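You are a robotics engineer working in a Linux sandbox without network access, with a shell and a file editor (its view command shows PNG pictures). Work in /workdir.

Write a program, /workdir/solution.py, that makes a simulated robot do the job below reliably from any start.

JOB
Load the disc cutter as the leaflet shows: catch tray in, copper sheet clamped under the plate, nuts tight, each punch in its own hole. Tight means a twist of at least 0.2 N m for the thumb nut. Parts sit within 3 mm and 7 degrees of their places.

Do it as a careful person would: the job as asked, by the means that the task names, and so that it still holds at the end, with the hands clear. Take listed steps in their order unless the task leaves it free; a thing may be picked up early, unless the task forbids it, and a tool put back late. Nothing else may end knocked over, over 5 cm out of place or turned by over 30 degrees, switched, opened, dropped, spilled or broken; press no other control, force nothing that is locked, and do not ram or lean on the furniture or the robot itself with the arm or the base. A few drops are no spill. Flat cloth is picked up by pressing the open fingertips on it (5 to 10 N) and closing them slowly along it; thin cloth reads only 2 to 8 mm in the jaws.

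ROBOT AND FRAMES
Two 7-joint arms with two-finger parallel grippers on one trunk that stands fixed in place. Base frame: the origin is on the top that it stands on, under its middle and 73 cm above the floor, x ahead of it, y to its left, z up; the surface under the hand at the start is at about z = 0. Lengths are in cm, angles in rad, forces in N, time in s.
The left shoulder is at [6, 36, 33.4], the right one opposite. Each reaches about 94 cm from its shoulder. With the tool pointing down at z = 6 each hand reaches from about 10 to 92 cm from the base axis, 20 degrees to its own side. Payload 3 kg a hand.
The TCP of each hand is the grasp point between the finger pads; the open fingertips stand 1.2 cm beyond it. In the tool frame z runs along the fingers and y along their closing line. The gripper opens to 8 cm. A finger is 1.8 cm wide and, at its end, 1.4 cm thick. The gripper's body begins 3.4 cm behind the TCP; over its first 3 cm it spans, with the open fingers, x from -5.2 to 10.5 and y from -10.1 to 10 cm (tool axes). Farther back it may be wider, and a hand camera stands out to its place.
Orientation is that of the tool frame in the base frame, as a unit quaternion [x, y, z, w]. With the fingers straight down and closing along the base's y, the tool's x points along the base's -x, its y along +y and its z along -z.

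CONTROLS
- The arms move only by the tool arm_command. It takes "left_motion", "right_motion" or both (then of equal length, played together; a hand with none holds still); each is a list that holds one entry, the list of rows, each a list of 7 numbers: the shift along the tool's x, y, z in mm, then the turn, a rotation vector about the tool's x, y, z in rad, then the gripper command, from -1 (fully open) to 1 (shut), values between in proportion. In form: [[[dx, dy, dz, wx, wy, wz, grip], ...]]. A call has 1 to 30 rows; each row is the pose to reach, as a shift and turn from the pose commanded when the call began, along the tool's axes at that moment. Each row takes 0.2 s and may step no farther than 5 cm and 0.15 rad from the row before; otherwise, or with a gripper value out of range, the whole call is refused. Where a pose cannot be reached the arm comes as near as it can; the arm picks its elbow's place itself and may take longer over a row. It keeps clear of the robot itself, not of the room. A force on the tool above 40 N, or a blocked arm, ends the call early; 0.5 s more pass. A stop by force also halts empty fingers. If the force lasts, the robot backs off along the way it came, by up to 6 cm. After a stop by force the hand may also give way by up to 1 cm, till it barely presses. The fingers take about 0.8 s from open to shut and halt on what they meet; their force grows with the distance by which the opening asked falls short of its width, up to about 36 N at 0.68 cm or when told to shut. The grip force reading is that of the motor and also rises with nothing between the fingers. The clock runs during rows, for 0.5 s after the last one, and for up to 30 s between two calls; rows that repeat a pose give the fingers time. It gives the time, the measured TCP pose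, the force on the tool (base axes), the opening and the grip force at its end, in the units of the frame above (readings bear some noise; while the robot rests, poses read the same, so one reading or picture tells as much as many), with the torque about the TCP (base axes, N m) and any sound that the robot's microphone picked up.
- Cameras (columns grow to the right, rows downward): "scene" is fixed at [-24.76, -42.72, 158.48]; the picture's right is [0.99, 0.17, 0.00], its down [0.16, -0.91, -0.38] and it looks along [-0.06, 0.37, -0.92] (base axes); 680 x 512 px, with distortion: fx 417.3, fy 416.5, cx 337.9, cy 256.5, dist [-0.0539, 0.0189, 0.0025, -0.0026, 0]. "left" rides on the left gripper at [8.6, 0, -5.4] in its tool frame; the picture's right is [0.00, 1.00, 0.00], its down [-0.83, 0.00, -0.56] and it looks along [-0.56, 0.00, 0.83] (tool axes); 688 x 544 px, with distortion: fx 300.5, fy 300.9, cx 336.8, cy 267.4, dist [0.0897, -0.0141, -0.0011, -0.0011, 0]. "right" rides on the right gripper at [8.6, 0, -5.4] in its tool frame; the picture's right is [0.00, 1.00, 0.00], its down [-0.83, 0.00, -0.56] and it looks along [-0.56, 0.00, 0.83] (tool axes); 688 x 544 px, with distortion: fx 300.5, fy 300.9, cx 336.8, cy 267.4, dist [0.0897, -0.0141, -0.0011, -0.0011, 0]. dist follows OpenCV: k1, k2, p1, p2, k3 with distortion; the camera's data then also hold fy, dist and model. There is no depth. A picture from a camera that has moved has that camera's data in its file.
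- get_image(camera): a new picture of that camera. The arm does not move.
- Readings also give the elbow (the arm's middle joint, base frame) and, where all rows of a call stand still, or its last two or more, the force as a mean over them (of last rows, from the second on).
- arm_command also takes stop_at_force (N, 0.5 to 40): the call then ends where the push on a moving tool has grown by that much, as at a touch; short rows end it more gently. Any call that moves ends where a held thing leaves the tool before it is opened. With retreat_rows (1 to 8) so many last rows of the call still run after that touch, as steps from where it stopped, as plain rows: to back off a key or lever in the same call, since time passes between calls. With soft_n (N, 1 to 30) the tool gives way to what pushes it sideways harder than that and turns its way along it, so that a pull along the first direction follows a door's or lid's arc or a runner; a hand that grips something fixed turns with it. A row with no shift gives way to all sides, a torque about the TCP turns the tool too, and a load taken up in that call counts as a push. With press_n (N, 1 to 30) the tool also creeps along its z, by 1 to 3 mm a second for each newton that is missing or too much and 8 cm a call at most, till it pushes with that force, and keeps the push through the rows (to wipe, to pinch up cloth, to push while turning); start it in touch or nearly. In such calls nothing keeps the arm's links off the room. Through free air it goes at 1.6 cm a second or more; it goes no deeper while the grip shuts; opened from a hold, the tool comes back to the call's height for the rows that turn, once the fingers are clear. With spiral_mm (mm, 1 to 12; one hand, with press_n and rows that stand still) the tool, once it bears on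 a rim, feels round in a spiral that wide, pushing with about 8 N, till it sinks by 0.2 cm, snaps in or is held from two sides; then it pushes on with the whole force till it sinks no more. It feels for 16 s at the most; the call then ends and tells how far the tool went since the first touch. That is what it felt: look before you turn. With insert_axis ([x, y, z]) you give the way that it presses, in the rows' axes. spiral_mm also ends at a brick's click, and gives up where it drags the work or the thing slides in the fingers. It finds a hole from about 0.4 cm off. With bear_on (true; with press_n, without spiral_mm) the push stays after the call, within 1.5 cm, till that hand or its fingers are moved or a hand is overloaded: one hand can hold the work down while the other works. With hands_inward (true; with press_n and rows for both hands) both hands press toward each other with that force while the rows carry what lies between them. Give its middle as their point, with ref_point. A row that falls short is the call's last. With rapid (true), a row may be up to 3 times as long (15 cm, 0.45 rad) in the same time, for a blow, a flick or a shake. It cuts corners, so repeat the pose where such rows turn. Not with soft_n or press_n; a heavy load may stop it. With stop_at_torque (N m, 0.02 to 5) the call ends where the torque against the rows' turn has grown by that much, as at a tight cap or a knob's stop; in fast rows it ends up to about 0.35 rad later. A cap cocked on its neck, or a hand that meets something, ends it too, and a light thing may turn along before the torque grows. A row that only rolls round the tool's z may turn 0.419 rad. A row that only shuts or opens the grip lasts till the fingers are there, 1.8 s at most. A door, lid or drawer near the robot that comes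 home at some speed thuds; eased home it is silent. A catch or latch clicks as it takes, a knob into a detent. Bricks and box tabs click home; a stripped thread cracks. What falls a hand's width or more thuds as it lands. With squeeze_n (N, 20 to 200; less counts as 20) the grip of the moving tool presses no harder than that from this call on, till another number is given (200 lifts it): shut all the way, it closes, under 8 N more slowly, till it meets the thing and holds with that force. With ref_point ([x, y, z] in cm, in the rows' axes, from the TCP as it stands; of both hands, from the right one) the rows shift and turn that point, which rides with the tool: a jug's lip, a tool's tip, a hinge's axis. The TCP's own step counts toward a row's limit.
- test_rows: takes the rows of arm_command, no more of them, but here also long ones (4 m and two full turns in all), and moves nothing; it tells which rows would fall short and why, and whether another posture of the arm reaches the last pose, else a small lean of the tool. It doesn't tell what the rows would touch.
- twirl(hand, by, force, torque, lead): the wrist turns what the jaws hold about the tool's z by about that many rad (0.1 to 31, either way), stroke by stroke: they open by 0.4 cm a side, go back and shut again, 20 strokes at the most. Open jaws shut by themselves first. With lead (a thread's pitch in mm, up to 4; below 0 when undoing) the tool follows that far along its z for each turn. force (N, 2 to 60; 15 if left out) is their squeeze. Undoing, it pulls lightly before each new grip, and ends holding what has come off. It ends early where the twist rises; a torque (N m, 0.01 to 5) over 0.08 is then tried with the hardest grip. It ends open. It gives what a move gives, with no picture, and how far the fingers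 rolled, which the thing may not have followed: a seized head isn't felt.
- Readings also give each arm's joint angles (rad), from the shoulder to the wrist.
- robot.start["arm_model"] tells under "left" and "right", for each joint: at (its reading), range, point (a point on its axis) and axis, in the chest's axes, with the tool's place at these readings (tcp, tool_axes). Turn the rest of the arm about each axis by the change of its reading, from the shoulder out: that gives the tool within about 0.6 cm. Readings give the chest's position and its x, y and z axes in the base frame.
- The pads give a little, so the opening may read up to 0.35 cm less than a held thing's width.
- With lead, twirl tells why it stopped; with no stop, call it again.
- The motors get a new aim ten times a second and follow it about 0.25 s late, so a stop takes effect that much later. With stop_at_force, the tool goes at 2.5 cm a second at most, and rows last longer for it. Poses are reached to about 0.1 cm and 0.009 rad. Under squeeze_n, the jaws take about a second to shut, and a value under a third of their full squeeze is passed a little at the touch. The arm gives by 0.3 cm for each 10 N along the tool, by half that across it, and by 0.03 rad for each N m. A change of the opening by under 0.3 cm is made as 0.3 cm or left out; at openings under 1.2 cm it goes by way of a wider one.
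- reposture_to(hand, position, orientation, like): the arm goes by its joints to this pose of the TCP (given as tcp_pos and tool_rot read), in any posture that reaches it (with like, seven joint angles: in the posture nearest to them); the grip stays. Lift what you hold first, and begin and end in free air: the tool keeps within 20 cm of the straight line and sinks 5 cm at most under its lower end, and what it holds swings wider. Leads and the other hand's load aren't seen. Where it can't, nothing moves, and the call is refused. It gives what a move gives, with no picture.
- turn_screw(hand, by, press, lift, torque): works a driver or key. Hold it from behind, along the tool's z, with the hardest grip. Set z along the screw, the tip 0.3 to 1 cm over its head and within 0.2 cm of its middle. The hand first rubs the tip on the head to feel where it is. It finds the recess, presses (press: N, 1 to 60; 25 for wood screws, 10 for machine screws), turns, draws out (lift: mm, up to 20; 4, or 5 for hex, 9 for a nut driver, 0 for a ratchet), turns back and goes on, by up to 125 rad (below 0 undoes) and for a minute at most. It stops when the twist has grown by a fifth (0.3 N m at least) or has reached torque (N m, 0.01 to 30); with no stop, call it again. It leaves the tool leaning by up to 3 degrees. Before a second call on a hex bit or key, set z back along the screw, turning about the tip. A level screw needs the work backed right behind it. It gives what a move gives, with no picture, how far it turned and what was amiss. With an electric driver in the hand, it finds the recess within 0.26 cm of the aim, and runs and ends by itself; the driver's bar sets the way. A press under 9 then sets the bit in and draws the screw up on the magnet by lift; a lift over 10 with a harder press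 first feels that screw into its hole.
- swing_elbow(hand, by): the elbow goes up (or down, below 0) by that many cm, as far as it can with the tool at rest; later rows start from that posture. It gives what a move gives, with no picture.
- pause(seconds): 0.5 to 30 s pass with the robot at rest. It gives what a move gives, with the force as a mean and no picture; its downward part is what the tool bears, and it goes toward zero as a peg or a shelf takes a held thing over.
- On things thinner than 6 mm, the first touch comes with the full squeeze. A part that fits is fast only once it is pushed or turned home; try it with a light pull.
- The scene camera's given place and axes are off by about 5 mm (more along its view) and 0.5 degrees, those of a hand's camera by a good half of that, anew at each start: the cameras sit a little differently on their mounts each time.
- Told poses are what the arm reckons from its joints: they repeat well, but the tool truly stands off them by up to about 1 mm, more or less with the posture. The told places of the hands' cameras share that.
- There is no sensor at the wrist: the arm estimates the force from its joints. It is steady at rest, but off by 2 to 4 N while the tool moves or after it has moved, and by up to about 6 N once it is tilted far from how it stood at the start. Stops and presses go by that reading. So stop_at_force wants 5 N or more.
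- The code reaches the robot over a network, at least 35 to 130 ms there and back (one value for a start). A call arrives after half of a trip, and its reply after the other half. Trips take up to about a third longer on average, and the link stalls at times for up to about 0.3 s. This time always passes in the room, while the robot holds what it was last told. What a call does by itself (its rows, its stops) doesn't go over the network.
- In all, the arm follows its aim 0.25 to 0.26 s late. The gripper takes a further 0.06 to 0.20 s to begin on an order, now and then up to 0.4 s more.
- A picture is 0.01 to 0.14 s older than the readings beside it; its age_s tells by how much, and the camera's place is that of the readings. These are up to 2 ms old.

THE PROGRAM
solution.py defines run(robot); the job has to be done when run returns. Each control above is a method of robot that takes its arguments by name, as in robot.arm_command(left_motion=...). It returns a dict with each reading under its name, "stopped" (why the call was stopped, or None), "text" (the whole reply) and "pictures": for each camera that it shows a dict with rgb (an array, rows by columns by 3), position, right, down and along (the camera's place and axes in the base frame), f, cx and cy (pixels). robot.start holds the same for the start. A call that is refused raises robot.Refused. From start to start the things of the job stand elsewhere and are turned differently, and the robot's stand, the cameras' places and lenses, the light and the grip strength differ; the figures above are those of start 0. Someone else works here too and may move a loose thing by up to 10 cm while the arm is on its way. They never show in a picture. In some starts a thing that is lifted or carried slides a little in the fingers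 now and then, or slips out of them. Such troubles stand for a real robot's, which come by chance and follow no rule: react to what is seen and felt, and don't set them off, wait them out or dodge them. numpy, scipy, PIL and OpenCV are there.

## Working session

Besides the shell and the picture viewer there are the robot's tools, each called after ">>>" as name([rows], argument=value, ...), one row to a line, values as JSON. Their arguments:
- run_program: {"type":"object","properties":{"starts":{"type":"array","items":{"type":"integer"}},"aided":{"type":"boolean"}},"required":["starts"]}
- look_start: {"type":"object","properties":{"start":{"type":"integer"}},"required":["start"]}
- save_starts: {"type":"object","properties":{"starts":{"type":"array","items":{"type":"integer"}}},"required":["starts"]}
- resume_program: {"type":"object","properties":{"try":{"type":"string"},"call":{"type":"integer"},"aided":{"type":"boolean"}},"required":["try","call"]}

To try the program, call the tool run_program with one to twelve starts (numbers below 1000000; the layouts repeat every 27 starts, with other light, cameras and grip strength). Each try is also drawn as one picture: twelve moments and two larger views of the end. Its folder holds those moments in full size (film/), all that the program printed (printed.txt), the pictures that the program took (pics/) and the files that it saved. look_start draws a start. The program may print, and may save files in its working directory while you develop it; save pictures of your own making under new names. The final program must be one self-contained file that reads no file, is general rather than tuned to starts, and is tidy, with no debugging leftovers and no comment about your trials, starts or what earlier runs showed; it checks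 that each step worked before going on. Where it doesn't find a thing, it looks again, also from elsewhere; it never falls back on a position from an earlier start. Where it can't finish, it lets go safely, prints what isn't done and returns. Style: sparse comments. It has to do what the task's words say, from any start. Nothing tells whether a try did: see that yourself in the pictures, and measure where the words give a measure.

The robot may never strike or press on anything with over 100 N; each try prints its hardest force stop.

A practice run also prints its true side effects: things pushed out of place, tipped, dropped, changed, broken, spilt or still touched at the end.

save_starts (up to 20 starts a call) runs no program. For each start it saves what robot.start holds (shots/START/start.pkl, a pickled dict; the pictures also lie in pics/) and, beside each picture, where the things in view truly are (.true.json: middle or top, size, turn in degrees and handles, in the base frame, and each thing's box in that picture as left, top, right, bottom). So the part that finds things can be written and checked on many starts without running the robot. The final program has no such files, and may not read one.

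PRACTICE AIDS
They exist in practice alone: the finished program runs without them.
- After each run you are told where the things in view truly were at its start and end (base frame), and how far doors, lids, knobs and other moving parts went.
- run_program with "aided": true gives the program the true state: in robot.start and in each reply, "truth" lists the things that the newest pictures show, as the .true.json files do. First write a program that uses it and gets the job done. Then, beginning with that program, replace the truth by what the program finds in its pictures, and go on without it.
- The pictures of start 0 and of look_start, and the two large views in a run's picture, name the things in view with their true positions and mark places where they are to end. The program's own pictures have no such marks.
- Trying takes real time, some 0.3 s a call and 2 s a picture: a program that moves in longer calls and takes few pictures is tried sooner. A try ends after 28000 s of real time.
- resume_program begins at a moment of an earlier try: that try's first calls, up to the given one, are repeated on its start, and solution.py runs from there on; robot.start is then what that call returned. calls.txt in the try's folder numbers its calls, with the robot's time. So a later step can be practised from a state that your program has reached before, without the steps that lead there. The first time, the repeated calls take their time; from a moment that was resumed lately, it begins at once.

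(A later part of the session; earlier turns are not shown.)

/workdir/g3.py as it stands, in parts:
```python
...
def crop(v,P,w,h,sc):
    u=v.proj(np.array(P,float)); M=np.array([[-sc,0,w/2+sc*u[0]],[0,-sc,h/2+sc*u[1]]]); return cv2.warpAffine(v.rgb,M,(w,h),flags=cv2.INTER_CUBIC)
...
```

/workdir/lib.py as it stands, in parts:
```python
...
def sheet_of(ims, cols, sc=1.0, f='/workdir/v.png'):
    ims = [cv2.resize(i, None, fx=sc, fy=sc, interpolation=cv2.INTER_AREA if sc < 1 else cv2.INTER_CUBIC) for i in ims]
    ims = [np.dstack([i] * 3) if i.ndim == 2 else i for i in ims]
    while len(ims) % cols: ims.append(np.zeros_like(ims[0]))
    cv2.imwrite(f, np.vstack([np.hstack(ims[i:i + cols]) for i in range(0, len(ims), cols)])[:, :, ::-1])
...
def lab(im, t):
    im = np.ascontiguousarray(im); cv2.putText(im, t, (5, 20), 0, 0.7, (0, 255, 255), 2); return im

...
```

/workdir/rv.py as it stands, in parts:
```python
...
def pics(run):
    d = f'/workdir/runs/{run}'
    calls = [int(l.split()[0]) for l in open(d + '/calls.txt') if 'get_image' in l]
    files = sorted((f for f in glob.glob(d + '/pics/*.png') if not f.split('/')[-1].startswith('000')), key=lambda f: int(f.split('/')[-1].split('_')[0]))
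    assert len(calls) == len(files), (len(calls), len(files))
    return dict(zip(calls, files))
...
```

```bash
cd /workdir; cat src/i_job.py
```

```text
# ---------------------------------------------------------------- the job

OVERVIEWS = (((37, -2, 33), 0, 20), ((30, 8, 36), 0, 15), ((40, -18, 36), 20, 15))
SURVEY = (((2, 26, 30), 0, 20), ((14, 25, 30), 0, 8), ((-6, 9, 30), 180, 12), ((-8, -6, 26), 90, 5),
          ((3, 0, 15), 0, 0), ((0, 1, 15), 90, 0), ((-3, 0, 15), 180, 0))
SEARCH = (((0, 12, 22), 0, 5), ((20, 30, 32), -30, 0), ((-14, 0, 24), 135, 5), ((4, 30, 24), 150, 10), ((6, 2, 22), 45, 10))
THREAD_PITCH, STROKE = 0.125, 2.4
SNUG, ENOUGH, TIGHT = 0.08, 0.22, 0.3


def entry_of(part):
    """How far above its seat a part may first touch the cutter."""
    return {TRAY: 2.0, SHEET: STUD_TOP - DIE_TOP, PLATE: STUD_TOP - SHEET_TOP, NUT: NUT_DROP}.get(part.shape, PLATE_TOP - SHEET_TOP)


class Job:
    def __init__(self, robot):
        self.link = Link(robot)
        self.left, self.right = arms = [Arm(self.link, name) for name in HANDS]
        self.left.other, self.right.other = self.right, self.left
        self.bench = Bench(trunk_of(arms))
        self.chooser = Chooser(self.bench, arms[::-1])
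        self.arm = self.right
        self.held = self.grip = self.taken = self.origin = self.inspector = None

    # ---- moving and looking

    def planner(self, arm):
        return Planner(arm, arm.other, arm.other.joints, self.bench, [self.held])

    def park(self, arm):
        """Take the arm out of the way; at a pinch it is left to the robot to keep clear of itself."""
        planner = self.planner(arm)
        if np.abs(arm.joints - REST).max() > 0.05 and not planner.travel(REST):
            planner.other, planner.trunk = [], []
            if not planner.travel(REST):
                raise Trouble(f'the {arm.name} arm found no way back')

    def go(self, arm, posture):
        self.park(arm.other)
        self.arm = arm
        return self.planner(arm).travel(posture)

    def view_from(self, tools, *arms):
        """A list with the view from the first of these tool poses that an arm gets to, or an empty one."""
        for arm in arms or (self.arm, self.arm.other):
            for posture in Planner(arm, arm.other, REST, self.bench).lookouts(tools)[:3]:
                if self.go(arm, posture):
                    arm.jaws(8)
                    return [arm.look()]
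        return []

    def tour(self, stations):
        views = []
        for arm in (self.arm, self.arm.other):
            for (x, y, z), yaw, lean in stations:
                tools = [self.bench.board @ pose((x + dx, arm.side * (y - dy), z + dz), tool_axes(-arm.side * yaw, lean))
                         for dx, dy, dz in ((0, 0, 0), (0, 0, 3), (3, 3, 3), (-4, 3, 3), (6, 6, 3), (10, 6, 3))]
                views += self.view_from(tools, arm)
        return views

    def close_views(self, part):
        """Views of a part from two sides; those of a lying punch face its ends."""
        along = math.degrees(math.atan2(part.T[1, 2], part.T[0, 2])) if tilt_of(part.T) > 10 else 0
        views = []
        for direction in (0, 180) if part.size and tilt_of(part.T) > 45 else (45, 135):
            views += self.view_from([pose(part.middle, tool_axes(along + direction + off, lean)) @ pose(-back * Z)
                                     for off in (0, 30, -30, 60, -60, 180) for lean in (-12, 8) for back in (10, 14)])
        return views

    def first_look(self):
        for arm in (self.left, self.right):
            arm.move(moved(arm.tool, max(1, 37 - arm.tool[2, 3]) * Z), pace=3)
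        views = []
        for place, yaw, lean in OVERVIEWS:
            views += self.view_from([pose(place, tool_axes(yaw, lean))], self.right)
            if views and self.bench.find_board(views):
                return views
        raise Trouble('the work board was not found')

    def survey(self):
        """Find everything that is not in its seat."""
        bench, self.inspector = self.bench, None
        views = (self.first_look() if bench.board is None else []) + self.tour(SURVEY)
        if not bench.find_cutter(views):
            views += self.tour(SEARCH)
            if not bench.find_cutter(views):
                raise Trouble('the cutter was not found')
        for lens in (self.left.lens, self.right.lens):
            if not lens.mount.any():
                fit(CUTTER, bench.cutter.T, [view for view in views if view.lens is lens], LEVEL, (12, 8, 5, 3, 2, 2), lens=lens)
        bench.track_cutter(views, LEVEL)
        bench.board = fit(BOARD, bench.board, views, LEVEL, (5, 3))
        bench.find_surroundings(views)
        near = nearest_views(views, bench.cutter.middle)
        for part in bench.parts:
            if part.T is not None and not part.done and not (part.tried and bench.take_as_seated(part, near)):
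                part.T = None
        if bench.plate.done and not bench.sheet.done:
            bench.plate.done = bench.plate.tried = False
            bench.sheet.T, bench.sheet.score = bench.seats(bench.sheet)[0], 1.0
        bench.find_parts(views)
        for part in [bench.tray] + [bench.sheet] * (not bench.plate.done):
            if part.done and not bench.check_seat(part, near) and not bench.check_seat(part, self.inspect()):
                part.T, part.done = None, False
        if any(part.T is None for part in bench.parts):
            views += self.tour(SEARCH)
            bench.find_parts(views)
        doubtful = [part for part in bench.parts if part.T is not None and not part.done
                    and (part.score < 0.5 or tilt_of(part.T) > (1 if part.round else 20))]
        for part in doubtful:
            views += self.close_views(part)
        for part in doubtful:
            part.T = None
        if doubtful:
            bench.find_parts(views)
        if bench.sheet.home is None:
            bench.sheet.home = bench.sheet.T

    # ---- taking and putting

    def hold(self, T):
        """Note the pose that the held part has now."""
        self.held.T = T
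        self.grip.tool = inverse(T) @ self.arm.tool
        self.arm.load = apply(inverse(self.grip.tool), self.held.shape.points[::2])

    def grasp(self, arm, part, grip):
        """Note that the jaws have shut on the part, which draws it square between them."""
        gripped = inverse(arm.tool) @ part.T @ grip.tool
        squared = pose(gripped[:3, 3] * [1, 0, 1], swing_onto(gripped[:3, 1], Y) @ gripped[:3, :3])
        if part.shape is NUT and grip.askew:
            # Reckoned to sit as the grip has it, a nut from its rim will be let go half upright.
            squared = pose()
        self.arm, self.held, self.grip = arm, part, grip
        self.hold(arm.tool @ squared @ inverse(grip.tool))
        self.taken = grip.tool

    def reach_for(self, arm, part, grip, end):
        """Bring the open jaws around the part."""
        bench, hover = self.bench, end.T @ grip.approach @ pose(-HOVER * Z)
        if not (self.go(arm, end.posture) and arm.reaches(end.T @ grip.approach)):
            self.chooser.barred.append((arm, hover))
            return False
        arm.jaws(grip.opening)
        part.T, views = end.T, []
        for _ in range(2):
            views.append(arm.look())
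            if not bench.track(part, views):
                raise Trouble(f'the {part.name} is not where it was')
            if len(views) == 1 and apart(part.T, end.T)[0] > 0.8:
                return False
            tool = part.T @ grip.approach
            tool = moved(tool, max(0.15 - gap(apply(tool, finger_points(grip.opening)), bench.supports()), 0) * Z)
            if apart(tool, arm.tool)[0] > 0.07 and not arm.ease(*[tool @ pose(-4 * Z), tool][len(views) - 1:]):
                self.chooser.barred.append((arm, hover))
                raise Trouble(f'the fingers did not get around the {part.name}')
        return True

    def take(self, move):
        arm, part, grip = move.arm, move.part, copy.copy(move.grip)
        if not self.reach_for(arm, part, grip, move.pick):
            return False
        arm.jaws(0, squeeze_n=grip.squeeze)
        if part.size == grip.width:
            same = min(self.bench.punches, key=lambda punch: abs(punch.size - 0.04 - arm.width))
            if arm.width > 0.7 and not same.done:
                part.T, same.T = same.T, part.T
                part, grip.width = same, same.size
        if abs(arm.width - grip.width + 0.05) > 0.25:
            raise Trouble(f'the jaws did not shut properly on the {part.name}')
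        grip.askew |= part.shape is PLATE and tilt_of(part.T) > 3
        self.origin, part.tried = part.T, False
        self.grasp(arm, part, grip)
        way = [T @ self.grip.tool for T in self.chooser.way_out(part, part.T)]
        if not arm.ease(way[0], way[-1], force=18) and apart(arm.tool, way[-1])[0] > 2:
            if apart(part.T, arm.tool @ inverse(self.grip.tool))[0] < 1:
                self.release()
            raise Trouble(f'the {part.name} did not come free')
        return True

    def sight(self, final):
        """Measure how the part sits in the fingers, and where the cutter is."""
        arm, part, bench = self.arm, self.held, self.bench
        view = arm.look()
        if arm.width < self.grip.width - 0.5:
            raise Trouble(f'the {part.name} is no longer in the fingers')
        self.hold(arm.tool @ inverse(self.grip.tool))
        others = bench.screens(part)
        if not self.grip.askew and agreement(part.shape, part.T, [view], others)[1] > 20:
            score, T = fit_in_jaws(part.shape, arm.tool @ inverse(self.taken), part.T, view, others)
            if score > 0.2:
                self.hold(T)
        if final and not bench.track_cutter([view]):
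            raise Trouble('the cutter is not where it was')
        return view

    def hand_over(self):
        """Pass a part that was taken lying or upside down to the other hand, which takes it by its top."""
        giver, taker, part = self.arm, self.arm.other, self.held
        self.sight(False)
        relay = relay_for(part, self.grip)
        postures = relay and self.chooser.meeting(giver, part, self.grip, relay)
        if not (postures and self.go(giver, postures[0]) and self.planner(taker).travel(postures[1])):
            raise Trouble('the hands could not be brought together')
        taker.jaws(relay.opening)
        views = [self.sight(False), taker.look()]
        score, T = best_fit(part.shape, [part.T], views, (0.4, 0.4, 0.4, 4, 4, 4), finger_solids(giver.tool, giver.width))
        if score > 0.35:
            self.hold(T)
        hover = part.T @ relay.tool @ pose(-HOVER * Z)
        there = taker.ease(hover) and taker.ease(part.T @ relay.tool, pace=0.3)
        if there:
            taker.jaws(0, squeeze_n=relay.squeeze)
        if not there or abs(taker.width - relay.width + 0.03) > 0.17:
            taker.jaws(relay.opening)
            taker.ease(hover, force=12)
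            raise Trouble(f'the {part.name} could not be passed on')
        self.grasp(taker, part, relay)
        giver.load = NOTHING
        giver.jaws(relay.width + 1.2)
        giver.ease(giver.tool @ pose(-HOVER * Z), force=12)

    def lower(self, goal, final):
        """Bring the part down from just above the goal; True if it got there."""
        arm, part = self.arm, self.held
        tool = goal @ self.grip.tool

        def short():
            return arm.tool[2, 3] - tool[2, 3]

        if final and part is self.bench.tray:
            front, _, home = (T @ self.grip.tool for T in run_in(part, goal, final)[-3:])
            if arm.ease(front, pace=0.15) and (arm.ease(home, pace=0.25) or apart(arm.tool, home)[0] < 0.4):
                return True
            arm.ease(front, force=12)
            return False
        if part is self.bench.sheet:
            return arm.ease(moved(tool, -0.02 * Z), pace=0.12, force=7)
        if not final:
            arm.ease(moved(tool, -1.2 * Z), pace=0.12, force=7)
            return True
        for force in (7, 10, 14):
            if arm.ease(moved(tool, -0.9 * Z), pace=0.12, force=force):
                return False
            if short() < 0.35:
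                break
            if short() > entry_of(part) - 0.3:
                arm.wait(3, press_n=10, spiral_mm=3, insert_axis=(-arm.tool[2, :3]).tolist())
                break
        return short() < 0.45

    def put(self, end, goals, final):
        """Set the held part down at the end that was planned, or at another goal if it has slid."""
        arm, part, bench = self.arm, self.held, self.bench
        entry = (entry_of(part) if final else 0.6) + 0.6
        planned, failures = self.grip.tool, 0
        self.sight(False)
        for _ in range(10):
            if end is None or not all(np.less(apart(planned, self.grip.tool), (0.3, 5))):
                goals = self.chooser.seats(part) if final else goals
                end, planned = self.chooser.place_end(arm, part, self.grip, goals, final, bench.parts), self.grip.tool
                if end is None:
                    break
            if not self.go(arm, end.posture):
                self.chooser.barred.append((arm, run_in(part, end.T, final)[0] @ planned))
                end = None
                continue
            frame = inverse(bench.cutter.T)
            for look in range(4):
                self.sight(final)
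                goal = bench.cutter.T @ frame @ end.T
                above = run_in(part, goal, final)[0] @ pose((entry - HOVER) * Z) @ self.grip.tool
                correction = apart(arm.tool, above)
                steady = all(np.less(apart(planned, self.grip.tool), (0.3, 5)))
                if not steady or not arm.ease(above) or look and correction[0] < 0.2 and correction[1] < 1.5:
                    break
            end.T = goal
            if steady and apart(arm.tool, above)[0] < 0.2 and self.lower(goal, final):
                return self.release()
            arm.ease(run_in(part, goal, final)[0] @ planned, force=15)
            failures += steady
            if failures == 3:
                break
        raise Trouble(f'the {part.name} could not be set down where it should go')

    def release(self):
        arm, part = self.arm, self.held
        part.T = arm.tool @ inverse(self.grip.tool)
        self.held, arm.load = None, NOTHING
        arm.jaws(min(self.grip.width + 1.0, 8))
        arm.ease(arm.tool @ pose(-HOVER * Z), force=12)

    def inspect(self, *arms):
        """A view of the whole cutter from its front."""
        bench = self.bench
        tools = [bench.cutter.T @ pose((x, y, z), tool_axes(yaw, 0))
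                 for yaw in (0, 25, -25, 180) for x, y, z in ((2, 0, 16), (2, -4, 16), (5, -6, 18))]
        views = self.view_from(tools, *arms)
        if not views or not bench.track_cutter(views):
            raise Trouble('the cutter could not be checked')
        self.inspector = self.arm
        return views

    def confirm(self, part):
        """Check that the part is in its seat, and that those beside it have not been shifted."""
        bench, views = self.bench, self.inspect()
        if not bench.take_as_seated(part, views):
            raise Trouble(f'the {part.name} is not properly in its place')
        for other in [bench.sheet] if part is bench.plate else bench.punches if part.size else []:
            if other.done and other is not part and not bench.check_seat(other, views):
                other.done = False
                raise Trouble(f'the {other.name} has shifted')

    def carry_out(self, move):
        if move.final and not move.part.round and self.inspector is not move.arm:
            # These parts hide the cutter while they are held, and each arm reckons places a little differently.
            place = inverse(self.bench.cutter.T) @ move.place.T
            self.inspect(move.arm, move.arm.other)
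            move.place.T = self.bench.cutter.T @ place
        if not self.take(move):
            return
        part = self.held
        part.tried = move.final
        as_planned = part is move.part or not move.final
        if move.grip.relay:
            self.hand_over()
            as_planned &= apart(self.grip.tool, move.grip.relay.tool)[1] < 5
        self.put(move.place if as_planned else None, move.goals, move.final)
        if move.final:
            return self.confirm(part)
        part.T = self.bench.levelled(part, part.T)
        if not self.bench.track(part, [self.arm.look()]):
            raise Trouble(f'the {part.name} did not stay where it was put')

    def drag(self, part):
        """Draw a part that can't be taken where it lies a little aside, if there is a way to."""
        end, arm = min(self.chooser.drag_ends(part), key=lambda choice: choice[0].cost, default=(None, None))
        if end and self.go(arm, end.posture):
            _, near, touch, _, drawn, _ = end.T
            shift = drawn[:3, 3] - touch[:3, 3]
            self.chooser.drawn.append((part.T[:3, 3], unit(shift)))
            arm.jaws(0)
            touched = arm.ease(near) and not arm.ease(moved(touch, -2 * Z), pace=0.2, force=6)
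            for _ in range(3 * touched):
                rest = shift - (arm.tool - touch)[:3, 3] * [1, 1, 0]
                if not arm.move(*[arm.tool] * 4, moved(arm.tool, rest), pace=0.2, stop_at_force=30,
                                press_n=12 if part.shape is PLATE else 8, insert_axis=(-arm.tool[2, :3]).tolist()):
                    break
            arm.ease(moved(arm.tool, HOVER * Z), force=20)

    # ---- the nuts

    def wind_up(self, by, height):
        """Roll the open hand back, so that a stroke stays in the middle of the wrist's range and the elbow keeps its place."""
        arm = self.arm
        back, sink = arm.chain.middle[6] - by / 2 - arm.joints[6], arm.tool[2, 3] - height
        arm.roll([(sink * share, back * share, arm.opening) for share in np.linspace(0, 1, 12)])

    def spin(self, way):
        """Run the nut between the open fingers so far down its free thread."""
        arm, angle = self.arm, math.tau * way / THREAD_PITCH
        count = math.ceil(angle / STROKE)
        by, sink, shares = angle / count, way / count, [*np.linspace(0, 1, 7), 1]
        self.wind_up(by, arm.tool[2, 3])
        for _ in range(count):
            arm.roll([(sink * share, by * share, 0) for share in shares]
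                     + [(sink, by * share, arm.opening) for share in shares[::-1]], squeeze_n=20)

    def twirl(self, by, torque, height):
        """One stroke on the nut between the open fingers; True if it took the torque."""
        self.wind_up(by, height)
        reply = self.link.call('twirl', hand=self.arm.name, by=by, torque=torque, force=15 if torque == SNUG else 40,
                               lead=math.copysign(10 * THREAD_PITCH, by))
        return 'twist' in (reply['stopped'] or '')

    def rise_of(self, nut):
        """Look how high a nut stands over the plate."""
        bench, views = self.bench, [self.arm.look()]
        if not (bench.track_cutter(views) and bench.check_seat(nut, views)):
            nut.done, nut.twist = False, 0
            raise Trouble('a nut is not on its stud')
        return max(nut.T[2, 3] - bench.seats(nut)[0][2, 3], 0)

    def screw(self, nut, torque):
        """Turn a nut down its stud till it takes this torque or the fingers slip. One that is only snug is eased again."""
        bench, grip = self.bench, Grip(pose(1.7 * Z, tool_axes(0)), 2 * NUT_RADIUS, play=1.2)
        ends = [(self.chooser.pick_end(arm, nut, grip, bench.parts), arm) for arm in (self.right, self.left)]
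        end, arm = min((e for e in ends if e[0]), key=lambda e: e[0].cost + (e[1] is self.left), default=(None, None))
        if end is None or not self.go(arm, end.posture):
            raise Trouble('no hand gets to a nut on its stud')
        arm.jaws(grip.opening)
        way = max(self.rise_of(nut) - 0.1, 0.01)
        seat = min(bench.seats(nut), key=lambda T: apart(T, nut.T)[0]) @ grip.tool
        if not arm.ease(pose(seat[:3, 3] + way * Z, end.T[:3, :3] @ grip.tool[:3, :3])):
            raise Trouble('the fingers did not get around a nut')
        self.spin(way)
        arm.wait(squeeze_n=200)
        twirl = functools.partial(self.twirl, height=seat[2, 3])
        felt = any(twirl(STROKE, torque) for _ in range(6))
        if torque < TIGHT:
            twirl(-3, TIGHT)
        elif not felt:
            # A weak grip slips first: ease the nut, feel it take the least that will do, then turn till the grip slips again.
            twirl(-1.2, TIGHT)
            felt = any(twirl(STROKE, ENOUGH) for _ in range(4))
            twirl(STROKE, TIGHT)
        arm.ease(arm.tool @ pose(-HOVER * Z), force=12)
        if self.rise_of(nut) > 0.25:
            raise Trouble('a nut did not screw down')
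        nut.twist, nut.felt = torque, felt

    def tighten(self):
        """Both nuts go down before either is tight, or the plate would tip up about the sheet's end."""
        one, two = self.bench.nuts
        for nut, torque in ((two, SNUG), (one, TIGHT), (two, TIGHT)):
            if nut.twist < torque:
                self.screw(nut, torque)

    # ---- the whole

    def step(self):
        """Do the next thing that is needed; False when all is done."""
        bench = self.bench
        for stage in ([bench.tray], [bench.sheet], [bench.plate], bench.nuts, bench.punches):
            waiting = [part for part in stage if not part.done]
            if waiting:
                known = sorted((part for part in waiting if part.T is not None), key=lambda part: part.failures // 3)
                moves = (self.chooser.next_move(part) for part in known)
                move = next((move for move in moves if move), None)
                if move is None:
                    for part in known[:1]:
                        part.failures += 1
                        if not self.chooser.barred or part.failures > 3:
                            self.drag(part)
                    self.chooser.barred.clear()
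                    raise Trouble(f'the {waiting[0].name} ' + ('cannot be taken' if known else 'was not found'))
                try:
                    self.carry_out(move)
                except Trouble:
                    move.part.failures += 1
                    if move.part.failures > 1:
                        self.chooser.barred.append((move.arm, move.pick.T @ move.grip.approach @ pose(-HOVER * Z)))
                    raise
                return True
            if stage is bench.nuts and any(nut.twist < TIGHT for nut in stage):
                self.tighten()
                return True
        return False

    def clear_hands(self):
        """Put down what is held, open the jaws and rise."""
        arm, part = self.arm, self.held
        if part and arm.width > self.grip.width - 0.5:
            try:
                part.tried = False
                arm.ease(moved(arm.tool, 2 * Z), force=15)
                spots = self.chooser.spots(part, lying=part.round and abs(self.grip.tool[2, 2]) < 0.3 + 0.3 * bool(part.size))
                self.put(None, spots + [(self.bench.levelled(part, self.origin), 1)], False)
            except Trouble:
                if arm.width > self.grip.width - 0.5:
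                    arm.ease(moved(arm.tool, (1.4 - arm.tool[2, 3]) * Z), pace=0.2, force=6)
        self.held, arm.load = None, NOTHING
        if arm.opening == 0:
            arm.jaws(min(arm.width + 1.2, 8))
        if arm.tool[2, 3] < 14:
            back = arm.tool @ pose(-4 * Z)
            arm.ease(back, moved(back, max(14 - back[2, 3], 1) * Z), force=12)

    def undone(self):
        names = [part.name for part in self.bench.parts if not part.done]
        loose = any(nut.twist < TIGHT or not nut.felt for nut in self.bench.nuts)
        return [f'{name} not in place' for name in names] + ['nuts not felt to be tight'] * loose

    def work(self):
        """Step by step, with a new survey after each trouble, for as long as that gets the job further."""
        known, furthest, setbacks = False, 0, 0
        for _ in range(150):
            try:
                if not known:
                    self.clear_hands()
                    self.survey()
                    known = True
                if not self.step():
                    break
            except Exception as trouble:
                print(f'{type(trouble).__name__}: {trouble}.')
                done = sum(part.done for part in self.bench.parts)
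                known, furthest, setbacks = False, max(furthest, done), 1 if done > furthest else setbacks + 1
                if setbacks > 11:
                    break


def run(robot):
    job = Job(robot)
    job.work()
    try:
        job.clear_hands()
        job.park(job.arm)
    except Trouble as trouble:
        print(f'While leaving: {trouble}.')
    print('Not done: ' + ', '.join(job.undone()) + '.' if job.undone() else 'The disc cutter is loaded.')
```

```bash
cd /workdir; cat rv.py; grep -n "def " lib.py; sed -n 55,150p runs/044_start272/calls.txt | cut -c1-220
```

```text
import glob, json
from lib import *
from PIL import Image
def pics(run):
    d = f'/workdir/runs/{run}'
    calls = [int(l.split()[0]) for l in open(d + '/calls.txt') if 'get_image' in l]
    files = sorted((f for f in glob.glob(d + '/pics/*.png') if not f.split('/')[-1].startswith('000')), key=lambda f: int(f.split('/')[-1].split('_')[0]))
    assert len(calls) == len(files), (len(calls), len(files))
    return dict(zip(calls, files))
def view_of(f, lens, width=8.0):
    pic = json.load(open(f[:-4] + '.json')); pic['rgb'] = np.array(Image.open(f).convert('RGB'))
    cam = np.array([pic['right'], pic['down'], pic['along']]).T
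    mount = np.array([[0, 1, 0], [-0.8277, 0, -0.5612], [-0.5612, 0, 0.8277]]).T
    R = Rotation.from_matrix(cam @ mount.T).as_matrix()
    tool = pose(np.array(pic['position']) - R @ np.array(CAMERA), R)
    return View(pic, lens, tool, width)
3:def data(s):
10:def sheet_of(ims, cols, sc=1.0, f='/workdir/v.png'):
15:def crop(v, P, size=200, sc=2, marks=None):
21:def phys(run, f='phys.pkl'):
27:def lab(im, t):
30:def ortho(v, C, x0, x1, y0, y1, z, ppc, img=None):
35:def get(tr, n): return [t for t in tr if n in t['name']]
36:def cutter_of(tr): return pose(np.array(get(tr, 'cutter base')[0]['centre']) * [1, 1, 0])
37:def calibrated(s):
44:def shape_of(t):
47:def rough(t):
49:def overlay(v, sh, T, size=400, sc=2, others=()):
51:def trunk_solids():
55:def compare(bench, tr, quiet=True):
71:    def __init__(s): s.start = pickle.load(open('/workdir/shots/13/start.pkl', 'rb'))
72:def job_from(state):
78:def lean_of(T): return f'y{math.degrees(math.atan2(-T[1, 0], -T[0, 0])):.0f} l{math.degrees(math.asin(np.clip(T[2, 0], -1, 1))):.0f}'
79:def dry(j, verbose=True):
81:    def carry_out(m):
93:def why(j, part, n=6, grips=None):
109:def run_views(run):
117:        def __missing__(s, n):
123:def job_at(V, n):
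55 96.7 s get_image
56 100.4 s arm_command
57 101.2 s arm_command
58 101.2 s get_image
59 102.5 s arm_command
60 106.3 s arm_command
61 107.0 s arm_command
62 107.1 s get_image
63 108.1 s reposture_to
64 110.2 s reposture_to
65 110.9 s arm_command
66 111.0 s get_image
67 114.3 s arm_command
68 115.1 s arm_command
69 115.2 s get_image
70 116.3 s arm_command
71 119.5 s arm_command
72 120.8 s arm_command
73 122.0 s arm_command
74 125.8 s arm_command
75 126.5 s arm_command
76 126.6 s get_image
77 129.9 s reposture_to
78 132.8 s reposture_to
79 133.6 s arm_command
80 133.7 s get_image
81 136.3 s reposture_to
82 136.4 s test_rows
83 137.8 s arm_command
84 138.6 s arm_command
85 138.7 s get_image
86 142.3 s arm_command
87 143.1 s arm_command
88 143.2 s get_image
89 144.2 s arm_command
90 145.4 s arm_command
91 149.2 s arm_command
92 150.0 s arm_command
93 150.0 s get_image
94 151.4 s reposture_to
95 154.2 s reposture_to
96 154.9 s arm_command
97 155.0 s get_image
98 157.8 s arm_command
99 158.5 s arm_command
100 158.6 s get_image
101 159.8 s arm_command
102 164.0 s arm_command
103 169.3 s arm_command
104 171.1 s arm_command
105 172.2 s arm_command
106 176.0 s arm_command
107 180.8 s reposture_to
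108 182.4 s arm_command
109 183.2 s arm_command
110 183.3 s get_image
111 187.0 s reposture_to
112 189.9 s reposture_to
113 191.5 s arm_command
114 192.3 s arm_command
115 192.4 s get_image
116 194.9 s reposture_to
117 195.0 s test_rows
118 196.2 s arm_command
119 197.0 s arm_command
120 197.1 s get_image
121 200.9 s arm_command
122 201.7 s arm_command
123 201.8 s get_image
124 203.6 s arm_command
125 207.4 s arm_command
126 208.2 s arm_command
127 208.3 s get_image
128 210.4 s reposture_to
129 211.2 s arm_command
130 211.2 s get_image
131 213.6 s arm_command
132 214.4 s arm_command
133 214.5 s get_image
134 215.6 s arm_command
135 221.0 s arm_command
136 222.2 s arm_command
137 225.9 s arm_command
138 228.7 s reposture_to
139 229.9 s arm_command
140 230.7 s arm_command
141 230.8 s get_image
142 232.7 s reposture_to
143 233.5 s arm_command
144 233.6 s get_image
145 235.5 s reposture_to
146 236.3 s arm_command
147 236.4 s get_image
148 240.4 s reposture_to
149 241.2 s arm_command
150 241.3 s get_image
```

View /workdir/runs/044_start272/film.png

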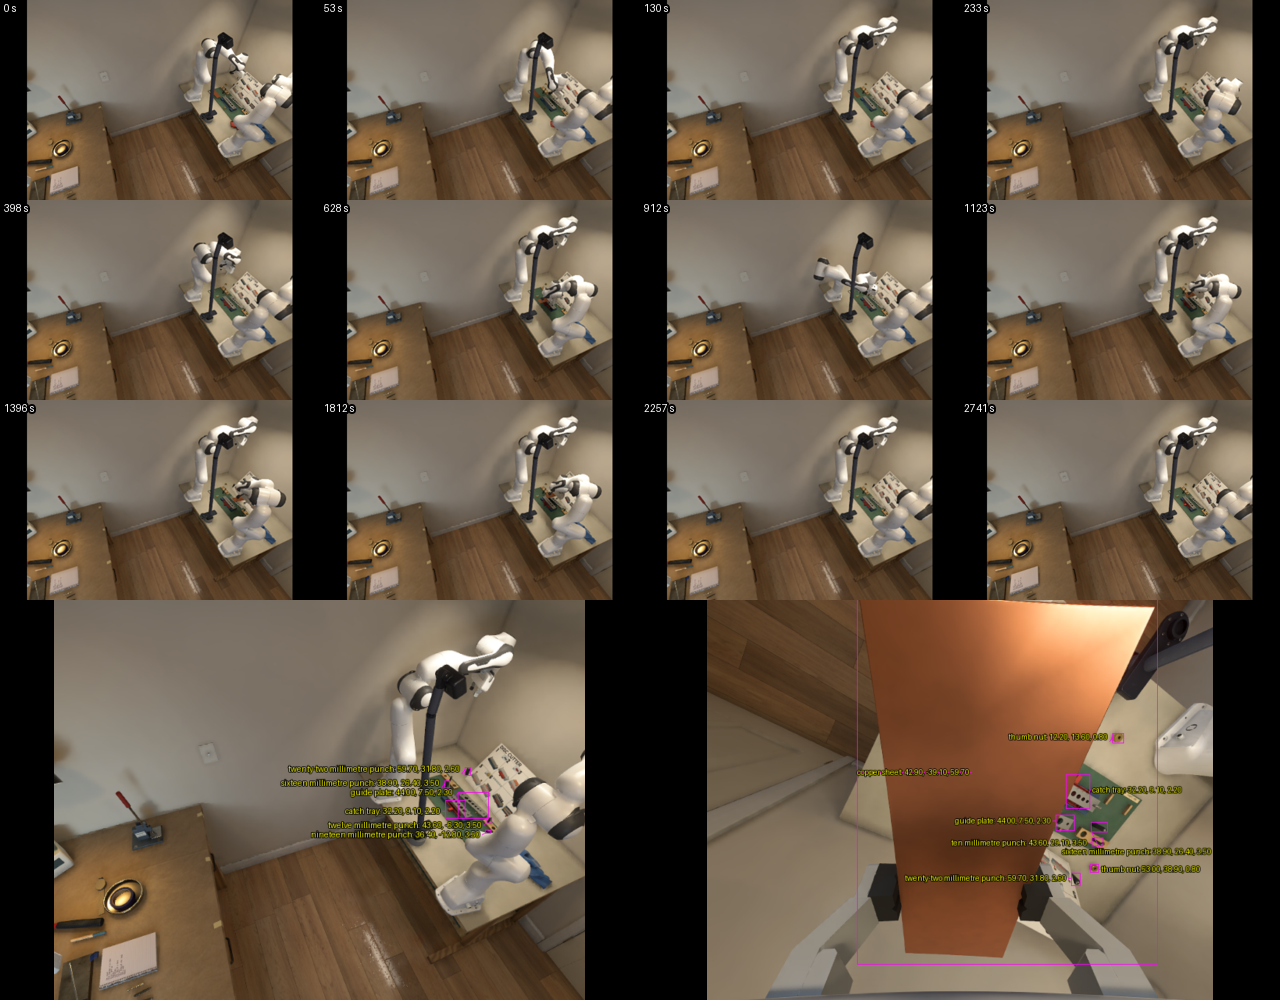

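```bash
cd /workdir; cat > q1.py <<'E'
from rv import *
P = pics('044_start272')
ks = [k for k in sorted(P) if 115 <= k <= 156]
print(ks)
ims = [lab(np.array(Image.open(P[k]).convert('RGB')), f'{k} {P[k].split("/")[-1]}') for k in ks]
sheet_of(ims, 4, 0.6)
E
python3 q1.py; cat src/b_arm.py src/f_drive.py
```

```text
[115, 120, 123, 127, 130, 133, 141, 144, 147, 150, 153, 156]


# ---------------------------------------------------------------- the arms

CAMERA = (8.6, 0, -5.4)
BODY_BLOCKS = [block(-2.1, 2.1, -10.2, 10.2, -5.0, -3.4), block(-3.2, 3.2, -10.4, 10.4, -12.5, -6.0),
               block(-5.3, -2.0, -1.9, 1.9, -8.5, -4.2), block(6.9, 11.3, -2.0, 2.0, -9.5, -4.2),
               block(3.2, 9.0, -1.2, 1.2, -12.0, -8.0)]
FINGER_BLOCKS = [block(-0.9, 0.9, 0, 1.45, -0.7, FINGERTIP), block(-1.0, 1.0, 0.3, 2.1, -2.0, -0.7),
                 block(-1.1, 1.1, 0.3, 2.7, -3.4, -2.0)]
HAND_BODY = np.concatenate([solid.surface(step) for solid, step in zip(BODY_BLOCKS, (0.9, 1.7, 1.1, 1.1, 2.0))])
FINGER = np.concatenate([solid.surface(step) for solid, step in zip(FINGER_BLOCKS, (0.5, 0.7, 0.8))])


def finger_points(width):
    one = FINGER + np.multiply.outer(width, Y / 2)[..., None, :]
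    return np.concatenate([one, one * [1, -1, 1]], -2)


def hand_points(width):
    return np.concatenate([HAND_BODY, finger_points(width)])


def finger_solids(tool, width):
    sides = [tool @ pose(axes=turn(Z, angle)) @ pose(Y * width / 2) for angle in (0, 180)]
    return [solid.placed(side) for side in sides for solid in FINGER_BLOCKS]


class Chain:
    """Kinematics of one arm, for many postures at once."""

    RADII = np.array([6.5, 6.3, 6.3, 6.0, 5.5, 5.0, 5.0, 5.3, 5.3, 5.0, 4.8])

    def __init__(self, model, chest):
        self.at = np.array(model['at'])
        self.low, self.high = np.array(model['range']).T
        self.middle = (self.low + self.high) / 2
        self.point = apply(chest, model['point'])
        self.axis = np.array([chest[:3, :3] @ unit(a) for a in model['axis']])
        self.tool = chest @ pose(model['tcp'], Rotation.from_matrix(np.array(model['tool_axes']).T).as_matrix())
        self.shoulder = self.point[0]

    def forward(self, q):
        """Tool poses, and a point on and the direction of each joint's axis."""
        T = np.tile(np.eye(4), (len(q), 1, 1))
        points, axes = [], []
        for i, (point, axis) in enumerate(zip(self.point, self.axis)):
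            points.append(T[:, :3, :3] @ point + T[:, :3, 3])
            axes.append(T[:, :3, :3] @ axis)
            step = np.tile(np.eye(4), (len(q), 1, 1))
            step[:, :3, :3] = Rotation.from_rotvec(np.outer(q[:, i] - self.at[i], axis)).as_matrix()
            step[:, :3, 3] = point - step[:, :3, :3] @ point
            T = T @ step
        return T @ self.tool, np.stack(points, 1), np.stack(axes, 1)

    def solve(self, goals, q, hold_elbow=False, rounds=14):
        """Postures for the goals from first guesses q, and the room left to the joints' ends (< 0: no way)."""
        q = np.array(q, float)
        for _ in range(rounds):
            T, points, axes = self.forward(q)
            error = np.c_[(goals[:, :3, 3] - T[:, :3, 3]) / 30, rotvec(goals[:, :3, :3] @ T[:, :3, :3].swapaxes(1, 2))]
            J = np.concatenate([np.cross(axes, T[:, None, :3, 3] - points) / 30, axes], 2)
            if hold_elbow:
                J[:, 2] = 0
            step = (J @ np.linalg.solve(J.swapaxes(1, 2) @ J + 1e-3 * np.eye(6), error[..., None]))[..., 0]
            q += step / np.maximum(np.abs(step).max(1, keepdims=True) / 0.5, 1)
            if hold_elbow:
                q[:, 6] = (q[:, 6] - self.middle[6] + np.pi) % (2 * np.pi) - np.pi + self.middle[6]
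        room = np.minimum(q - self.low, self.high - q) * [1, 1, 1, 2, 1, 1, 1]
        return q, np.where(np.linalg.norm(error, axis=1) < 0.003, room.min(1), -1)

    def guess(self, goals, twist):
        """Elbow-up postures facing the goals, with the upper arm's joint set to twist."""
        reach = goals[:, :3, 3] - 20 * goals[:, :3, 2] - self.shoulder
        facing = np.arctan2(reach[:, 1], reach[:, 0]) * np.sign(self.axis[0, 2])
        q = np.tile([0, 0.05, 0, 2.4, 0, 0.7, 0], (len(goals), 1))
        q[:, 2] = twist
        q[:, 0] = facing - q[:, 2]
        T, _, axes = self.forward(q)
        a, b = T[:, :3, 1], goals[:, :3, 1]
        q[:, 6] = np.arctan2((np.cross(a, b) * axes[:, 6]).sum(1), (a * b).sum(1))
        return q

    def spheres(self, q):
        """Tool poses, and the centres of spheres that cover the links from the upper arm to the flange."""
        _, p, a = found = self.forward(q)
        back = -found[0][:, :3, 2]
        fore = p[:, 4] - p[:, 3]
        return found[0], np.stack([
            (p[:, 1] + 2 * p[:, 2]) / 3, p[:, 3] + 6.5 * a[:, 3], p[:, 3] - 6.5 * a[:, 3], p[:, 3] + 0.35 * fore,
            p[:, 3] + 0.65 * fore, p[:, 4] + 7 * a[:, 5], p[:, 4] - 7 * a[:, 5], p[:, 4], p[:, 6] + 14 * back,
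            p[:, 6] + 7 * back, p[:, 6] + 2 * back], 1)


# ---------------------------------------------------------------- driving an arm

class Link:
    """The robot and its latest readings."""

    def __init__(self, robot):
        self.robot, self.reading = robot, robot.start

    def call(self, name, **arguments):
        try:
            reply = getattr(self.robot, name)(**arguments)
        except self.robot.Refused as reason:
            raise Refusal(f'{name} was refused: {reason}') from None
        if 'time_s' in reply:
            self.reading = reply
        if 'left the tool' in (reply.get('stopped') or ''):
            raise Trouble('a part slipped out of the fingers')
        return reply


class Arm:
    def __init__(self, link, name):
        start = link.robot.start
        self.link, self.name = link, name
        self.chain = Chain(start['arm_model'][name], pose(start['chest position'], np.array(start['chest axes']).T))
        self.side = np.sign(self.chain.shoulder[1])
        self.lens, self.other = Lens(), None
        self.opening, self.load = 8.0, NOTHING

    def read(self, what):
        return np.array(self.link.reading[f'{self.name}_{what}'], float)

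    @property
    def tool(self):
        return pose(self.read('tcp_pos'), Rotation.from_quat(self.read('tool_rot')).as_matrix())

    @property
    def joints(self):
        return self.read('joint angles')

    @property
    def width(self):
        return float(self.read('width'))

    def rows(self, goals, pace):
        """Rows that lead through the goals in straight lines, pace cm to a row."""
        here, last, rows = inverse(self.tool), np.eye(4), []
        for goal in goals:
            goal = here @ goal
            shift, twist = goal[:3, 3] - last[:3, 3], rotvec(last[:3, :3].T @ goal[:3, :3])
            count = max(1, math.ceil(np.linalg.norm(shift) / pace), math.ceil(np.linalg.norm(twist) / 0.1))
            for part in np.arange(1, count + 1) / count:
                axes = last[:3, :3] @ Rotation.from_rotvec(part * twist).as_matrix()
                rows.append([*(10 * (last[:3, 3] + part * shift)).tolist(), *rotvec(axes).tolist(), 1 - self.opening / 4])
            last = goal
        return rows

    def command(self, rows, **options):
        return self.link.call('arm_command', **{self.name + '_motion': [rows]}, **options)

    def move(self, *goals, pace=2.5, rest=0, **options):
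        """Straight moves; returns why they were stopped, or None."""
        for faster in 1.3 ** np.arange(16):
            rows = self.rows(goals, pace * faster)
            if len(rows) + rest <= 30:
                return self.command(rows + rows[-1:] * rest, **options)['stopped']
        raise Trouble(f'the {self.name} hand would have to turn too far')

    def wait(self, count=1, **options):
        return self.command([[0, 0, 0, 0, 0, 0, 1 - self.opening / 4]] * count, **options)['stopped']

    def roll(self, steps, **options):
        """Steps on the tool's own axis, each as its shift, its angle and the opening."""
        rows = [[0, 0, float(10 * shift), 0, 0, float(angle), 1 - opening / 4] for shift, angle, opening in steps]
        if self.command(rows, **options)['stopped']:
            raise Trouble(f'the {self.name} hand was stopped as it turned')

    def ease(self, *goals, pace=0.5, force=8):
        """Straight moves that end at a touch; True if the tool got there."""
        before = self.read('contact_force')
        stopped = self.move(*goals, pace=pace, rest=1, stop_at_force=force)
        if stopped and np.linalg.norm(self.read('contact_force') - before) < 0.5 * force and len(goals) == 1:
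            self.move(*goals, pace=min(pace, 0.2), rest=1, stop_at_force=force)
        distance, angle = apart(self.tool, goals[-1])
        return distance < 0.3 and angle < 2

    def jaws(self, opening, **options):
        if opening != self.opening:
            self.opening = float(opening)
            self.wait(2, **options)

    def reaches(self, *goals):
        reply = self.link.call('test_rows', **{self.name + '_motion': [self.rows(goals, 3.0)[:30]]})
        return 'fall short' not in reply['text']

    def swing(self, q):
        """Go by the joints to a posture; False where the robot refuses."""
        goal = self.chain.forward(q[None])[0][0]
        try:
            reply = self.link.call('reposture_to', hand=self.name, position=goal[:3, 3].tolist(), like=q.tolist(),
                                   orientation=Rotation.from_matrix(goal[:3, :3]).as_quat().tolist())
        except Refusal:
            return False
        if reply['stopped']:
            raise Trouble(f'the {self.name} arm was stopped on its way: {reply["stopped"]}')
        return True

    def look(self):
        self.wait()
        picture = self.link.call('get_image', camera=self.name)['pictures'][self.name]
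        return View(picture, self.lens, self.tool, self.width)
```

View /workdir/v.png

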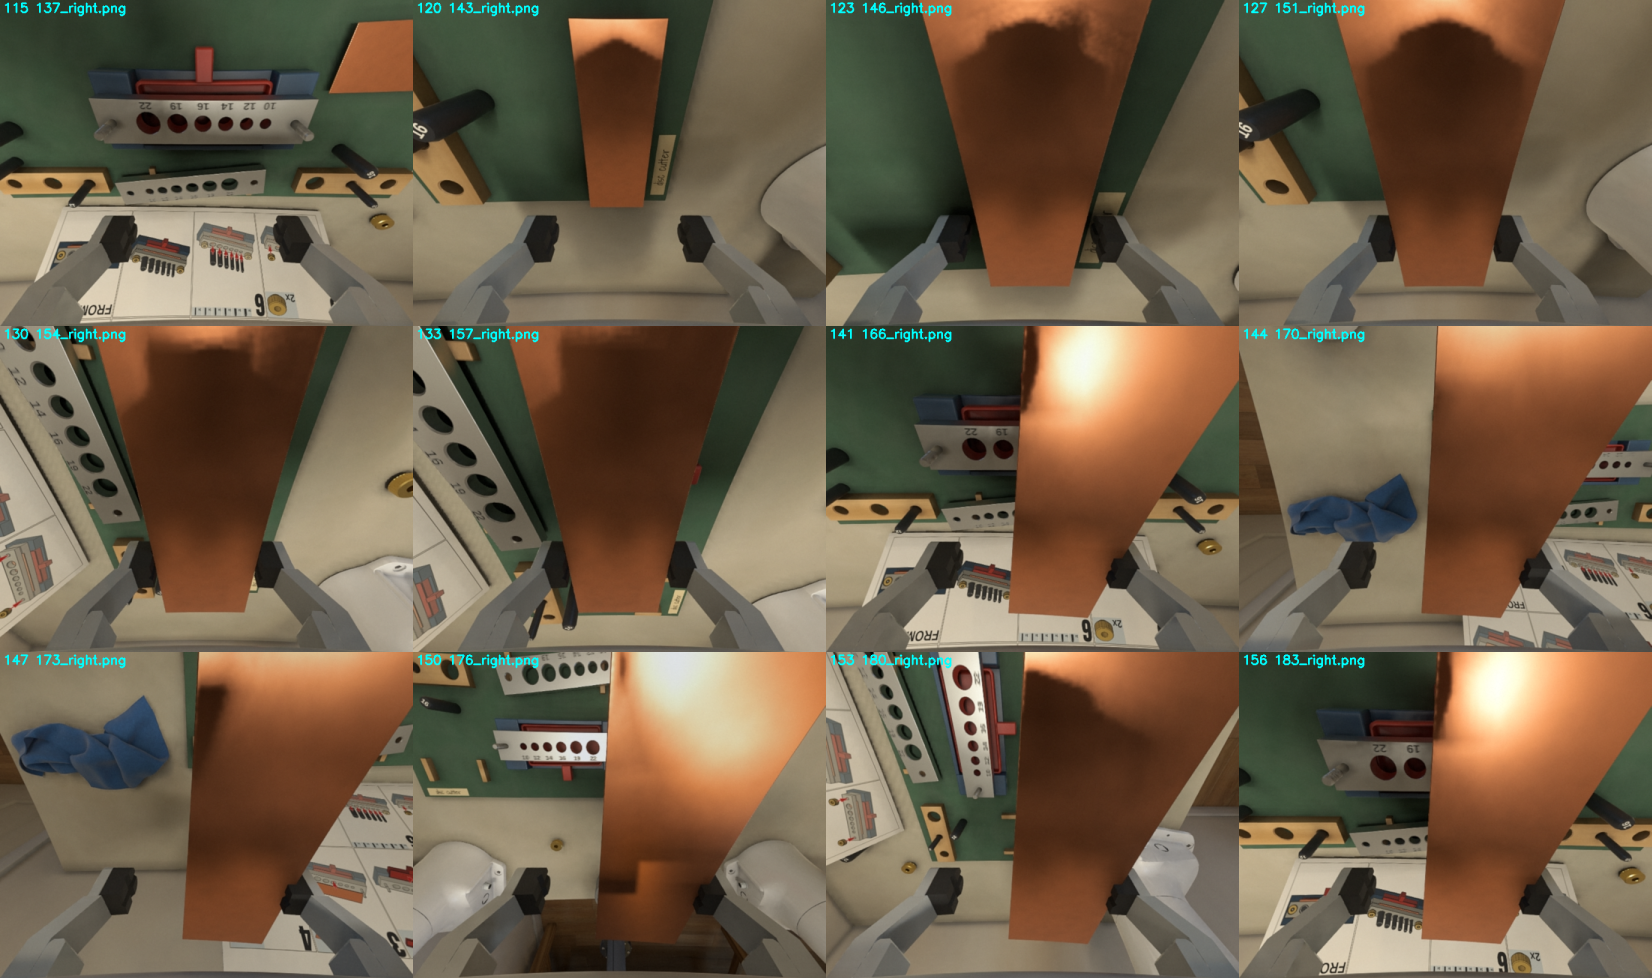

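```bash
cd /workdir; cat > q2.py <<'E'
from rv import *
P = pics('044_start272')
ims=[]
for k in (120,123,127,133,141,147):
    im = Image.open(P[k]).convert('RGB')
    for box in ((170,330,290,450),(410,330,530,450)):
        ims.append(lab(np.array(im.crop(box).resize((400,400), Image.BICUBIC)).astype(float).__mul__(1.6).clip(0,255).astype(np.uint8), str(k)))
sheet_of(ims, 4, 1.0)
E
python3 q2.py; cat src/a_head.py | sed -n 95,183p; grep -n -i "sheet" src/h_moves.py src/e_find.py src/d_fit.py src/g_plan.py
```

```text
def swing_onto(a, b):
    """The shortest turn that takes direction a to direction b."""
    hinge = np.cross(unit(a), unit(b))
    return turn(unit(hinge) if hinge.any() else X, math.degrees(math.acos(np.clip(unit(a) @ unit(b), -1, 1))))


def tool_axes(yaw, lean=0.0):
    """Fingers down with the camera facing along yaw; a positive lean lifts the camera's side."""
    return turn(Z, yaw) @ turn(Y, lean) @ np.diag([-1.0, 1.0, -1.0])


def box_surface(low, high, step):
    ticks = [np.linspace(a, b, max(2, math.ceil((b - a) / step) + 1)) for a, b in zip(low, high)]
    grid = np.stack(np.meshgrid(*ticks, indexing='ij'), -1).reshape(-1, 3)
    return grid[(np.isclose(grid, low) | np.isclose(grid, high)).any(1)]


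class Solid:
    """A box, or a cylinder along z, given by its bounds in a frame."""

    def __init__(self, T, low, high, round_=False):
        low, high = np.array(low, float), np.array(high, float)
        self.T, self.half, self.round = T @ pose((low + high) / 2), (high - low) / 2, round_

    def placed(self, T):
        return Solid(T @ self.T, -self.half, self.half, self.round)

    def grown(self, margin):
        return Solid(self.T, -self.half - margin, self.half + margin, self.round)

    def distance(self, points):
        local = np.abs((points - self.T[:3, 3]) @ self.T[:3, :3])
        if self.round:
            d = np.stack([np.hypot(local[..., 0], local[..., 1]) - self.half[0], local[..., 2] - self.half[2]], -1)
        else:
            d = local - self.half
        return np.linalg.norm(np.maximum(d, 0), axis=-1) + np.minimum(d.max(-1), 0)

    def surface(self, step=0.7):
        points = box_surface(-self.half, self.half, step)
        if self.round:
            radius = np.maximum(np.hypot(points[:, 0], points[:, 1]), self.half[0])
            points[:, :2] *= (self.half[0] / radius)[:, None]
        return apply(self.T, points)


def block(x0, x1, y0, y1, z0, z1):
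    return Solid(pose(), (x0, y0, z0), (x1, y1, z1))


def rod(T, radius, z0, z1):
    return Solid(T, (-radius, -radius, z0), (radius, radius, z1), True)


def hidden(points, eye, solids):
    """Which of the points (n, 3) the solids hide from the eye."""
    if not len(solids):
        return np.zeros(len(points), bool)
    frames = np.array([solid.T for solid in solids])
    half = np.array([solid.half * ([0.92, 0.92, 1] if solid.round else 1) for solid in solids])[:, None] - 0.03
    start = (points - frames[:, None, :3, 3]) @ frames[:, :3, :3]
    way = (eye - points) @ frames[:, :3, :3] + 1e-9
    enter, leave = (-np.sign(way) * half - start) / way, (np.sign(way) * half - start) / way
    near = np.maximum(np.maximum(enter[..., 0], enter[..., 1]), enter[..., 2])
    far = np.minimum(np.minimum(leave[..., 0], leave[..., 1]), leave[..., 2])
    return ((near < far) & (far > 0) & (near < 1)).any(0)


def gap(points, solids, radii=0.0, most=7.0):
    """Least distance from each set of points (..., n, 3), taken as spheres, to the solids, up to most."""
    flat, radii = points.reshape(-1, 3), np.broadcast_to(radii, points.shape[:-1]).ravel()
    least, far = np.full(len(flat), float(most)), most + radii.max(initial=0)
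    x, y, z = np.ascontiguousarray(flat.T)
    for solid in solids:
        (cx, cy, cz), (ex, ey, ez) = solid.T[:3, 3], np.abs(solid.T[:3, :3]) @ solid.half + far
        near = np.flatnonzero((z < cz + ez) & (np.abs(x - cx) < ex) & (np.abs(y - cy) < ey))
        if len(near):
            least[near] = np.minimum(least[near], solid.distance(flat[near]) - radii[near])
    return least.reshape(points.shape[:-1]).min(-1, initial=most)


def carried(frames, points):
    """The points as they lie in each of several frames."""
    return points @ frames[..., :3, :3].swapaxes(-1, -2) + frames[..., None, :3, 3]


def apart(A, B):
    """The distance and the angle in degrees between two poses."""
    return np.linalg.norm(A[:3, 3] - B[:3, 3]), math.degrees(np.linalg.norm(rotvec(A[:3, :3].T @ B[:3, :3])))
src/h_moves.py:37:def sheet_grips():
src/h_moves.py:129:    return {TRAY: tray_grips, SHEET: sheet_grips, PLATE: plate_grips, NUT: nut_grips}[part.shape]()
src/h_moves.py:244:        if not (final or part.size or part.shape is SHEET):
src/h_moves.py:329:        if part.shape is SHEET:
src/h_moves.py:371:                for T in self.bench.seats(part) for angle in ((0, 180) if part.shape is SHEET else (0,))]
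src/e_find.py:168:        self.sheet, self.plate = Part('copper sheet', SHEET), Part('guide plate', PLATE)
src/e_find.py:171:        self.parts = [self.tray, self.sheet, self.plate, *self.nuts, *self.punches]
src/e_find.py:207:            hole = SHEET_TOP if top > DIE_TOP else min(top, BOARD_TOP)
src/e_find.py:232:        height = {TRAY: SLOT_FLOOR, SHEET: DIE_TOP}.get(part.shape, SHEET_TOP)
src/e_find.py:243:        return (self.plate, pose(SHEET_TOP * Z)) if self.plate.done else (self.cutter, pose())
src/e_find.py:283:        """Find the tray, sheet or plate. One that may have fallen can lean on anything, with either side up."""
src/e_find.py:288:            poses += chart.search(shape, evidence, headings(5, 0, 180 if shape is SHEET else 360), middle, 2, 0.08)
src/e_find.py:301:            T = self.right_way_up(part, T, views) if fallen or shape is SHEET else T
src/e_find.py:305:        """Of the poses with the same outline, the one that is borne out; for the sheet the one most like its seat."""
src/e_find.py:311:        if part.shape is SHEET:
src/e_find.py:312:            return min(sides + [spun(SHEET, T, turn(Z, 180)) for T in sides], key=lambda T: apart(T, self.cutter.T)[1])
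src/e_find.py:364:            poses += raised + [moved(T, (SHEET_TOP - T[2, 3]) * Z) for T in raised if T[2, 3] > SHEET_TOP + 1]
src/e_find.py:392:        for part, heights in ((self.tray, [1.7]), (self.sheet, [0.5, 2.2, SHEET_TOP]), (self.plate, [1.4, 2.1, 2.9, PLATE_TOP])):
src/e_find.py:428:        allowed = 0.6 if part is self.plate else 0.19 if part is self.sheet and not part.done else 0.25
src/d_fit.py:196:SHEET = Shape([block(-2.7, 2.7, -7.5, 7.5, 0, 0.1)], [cuboid(-2.7, 2.7, -7.5, 7.5, 0, 0.1)], tint='copper')
```

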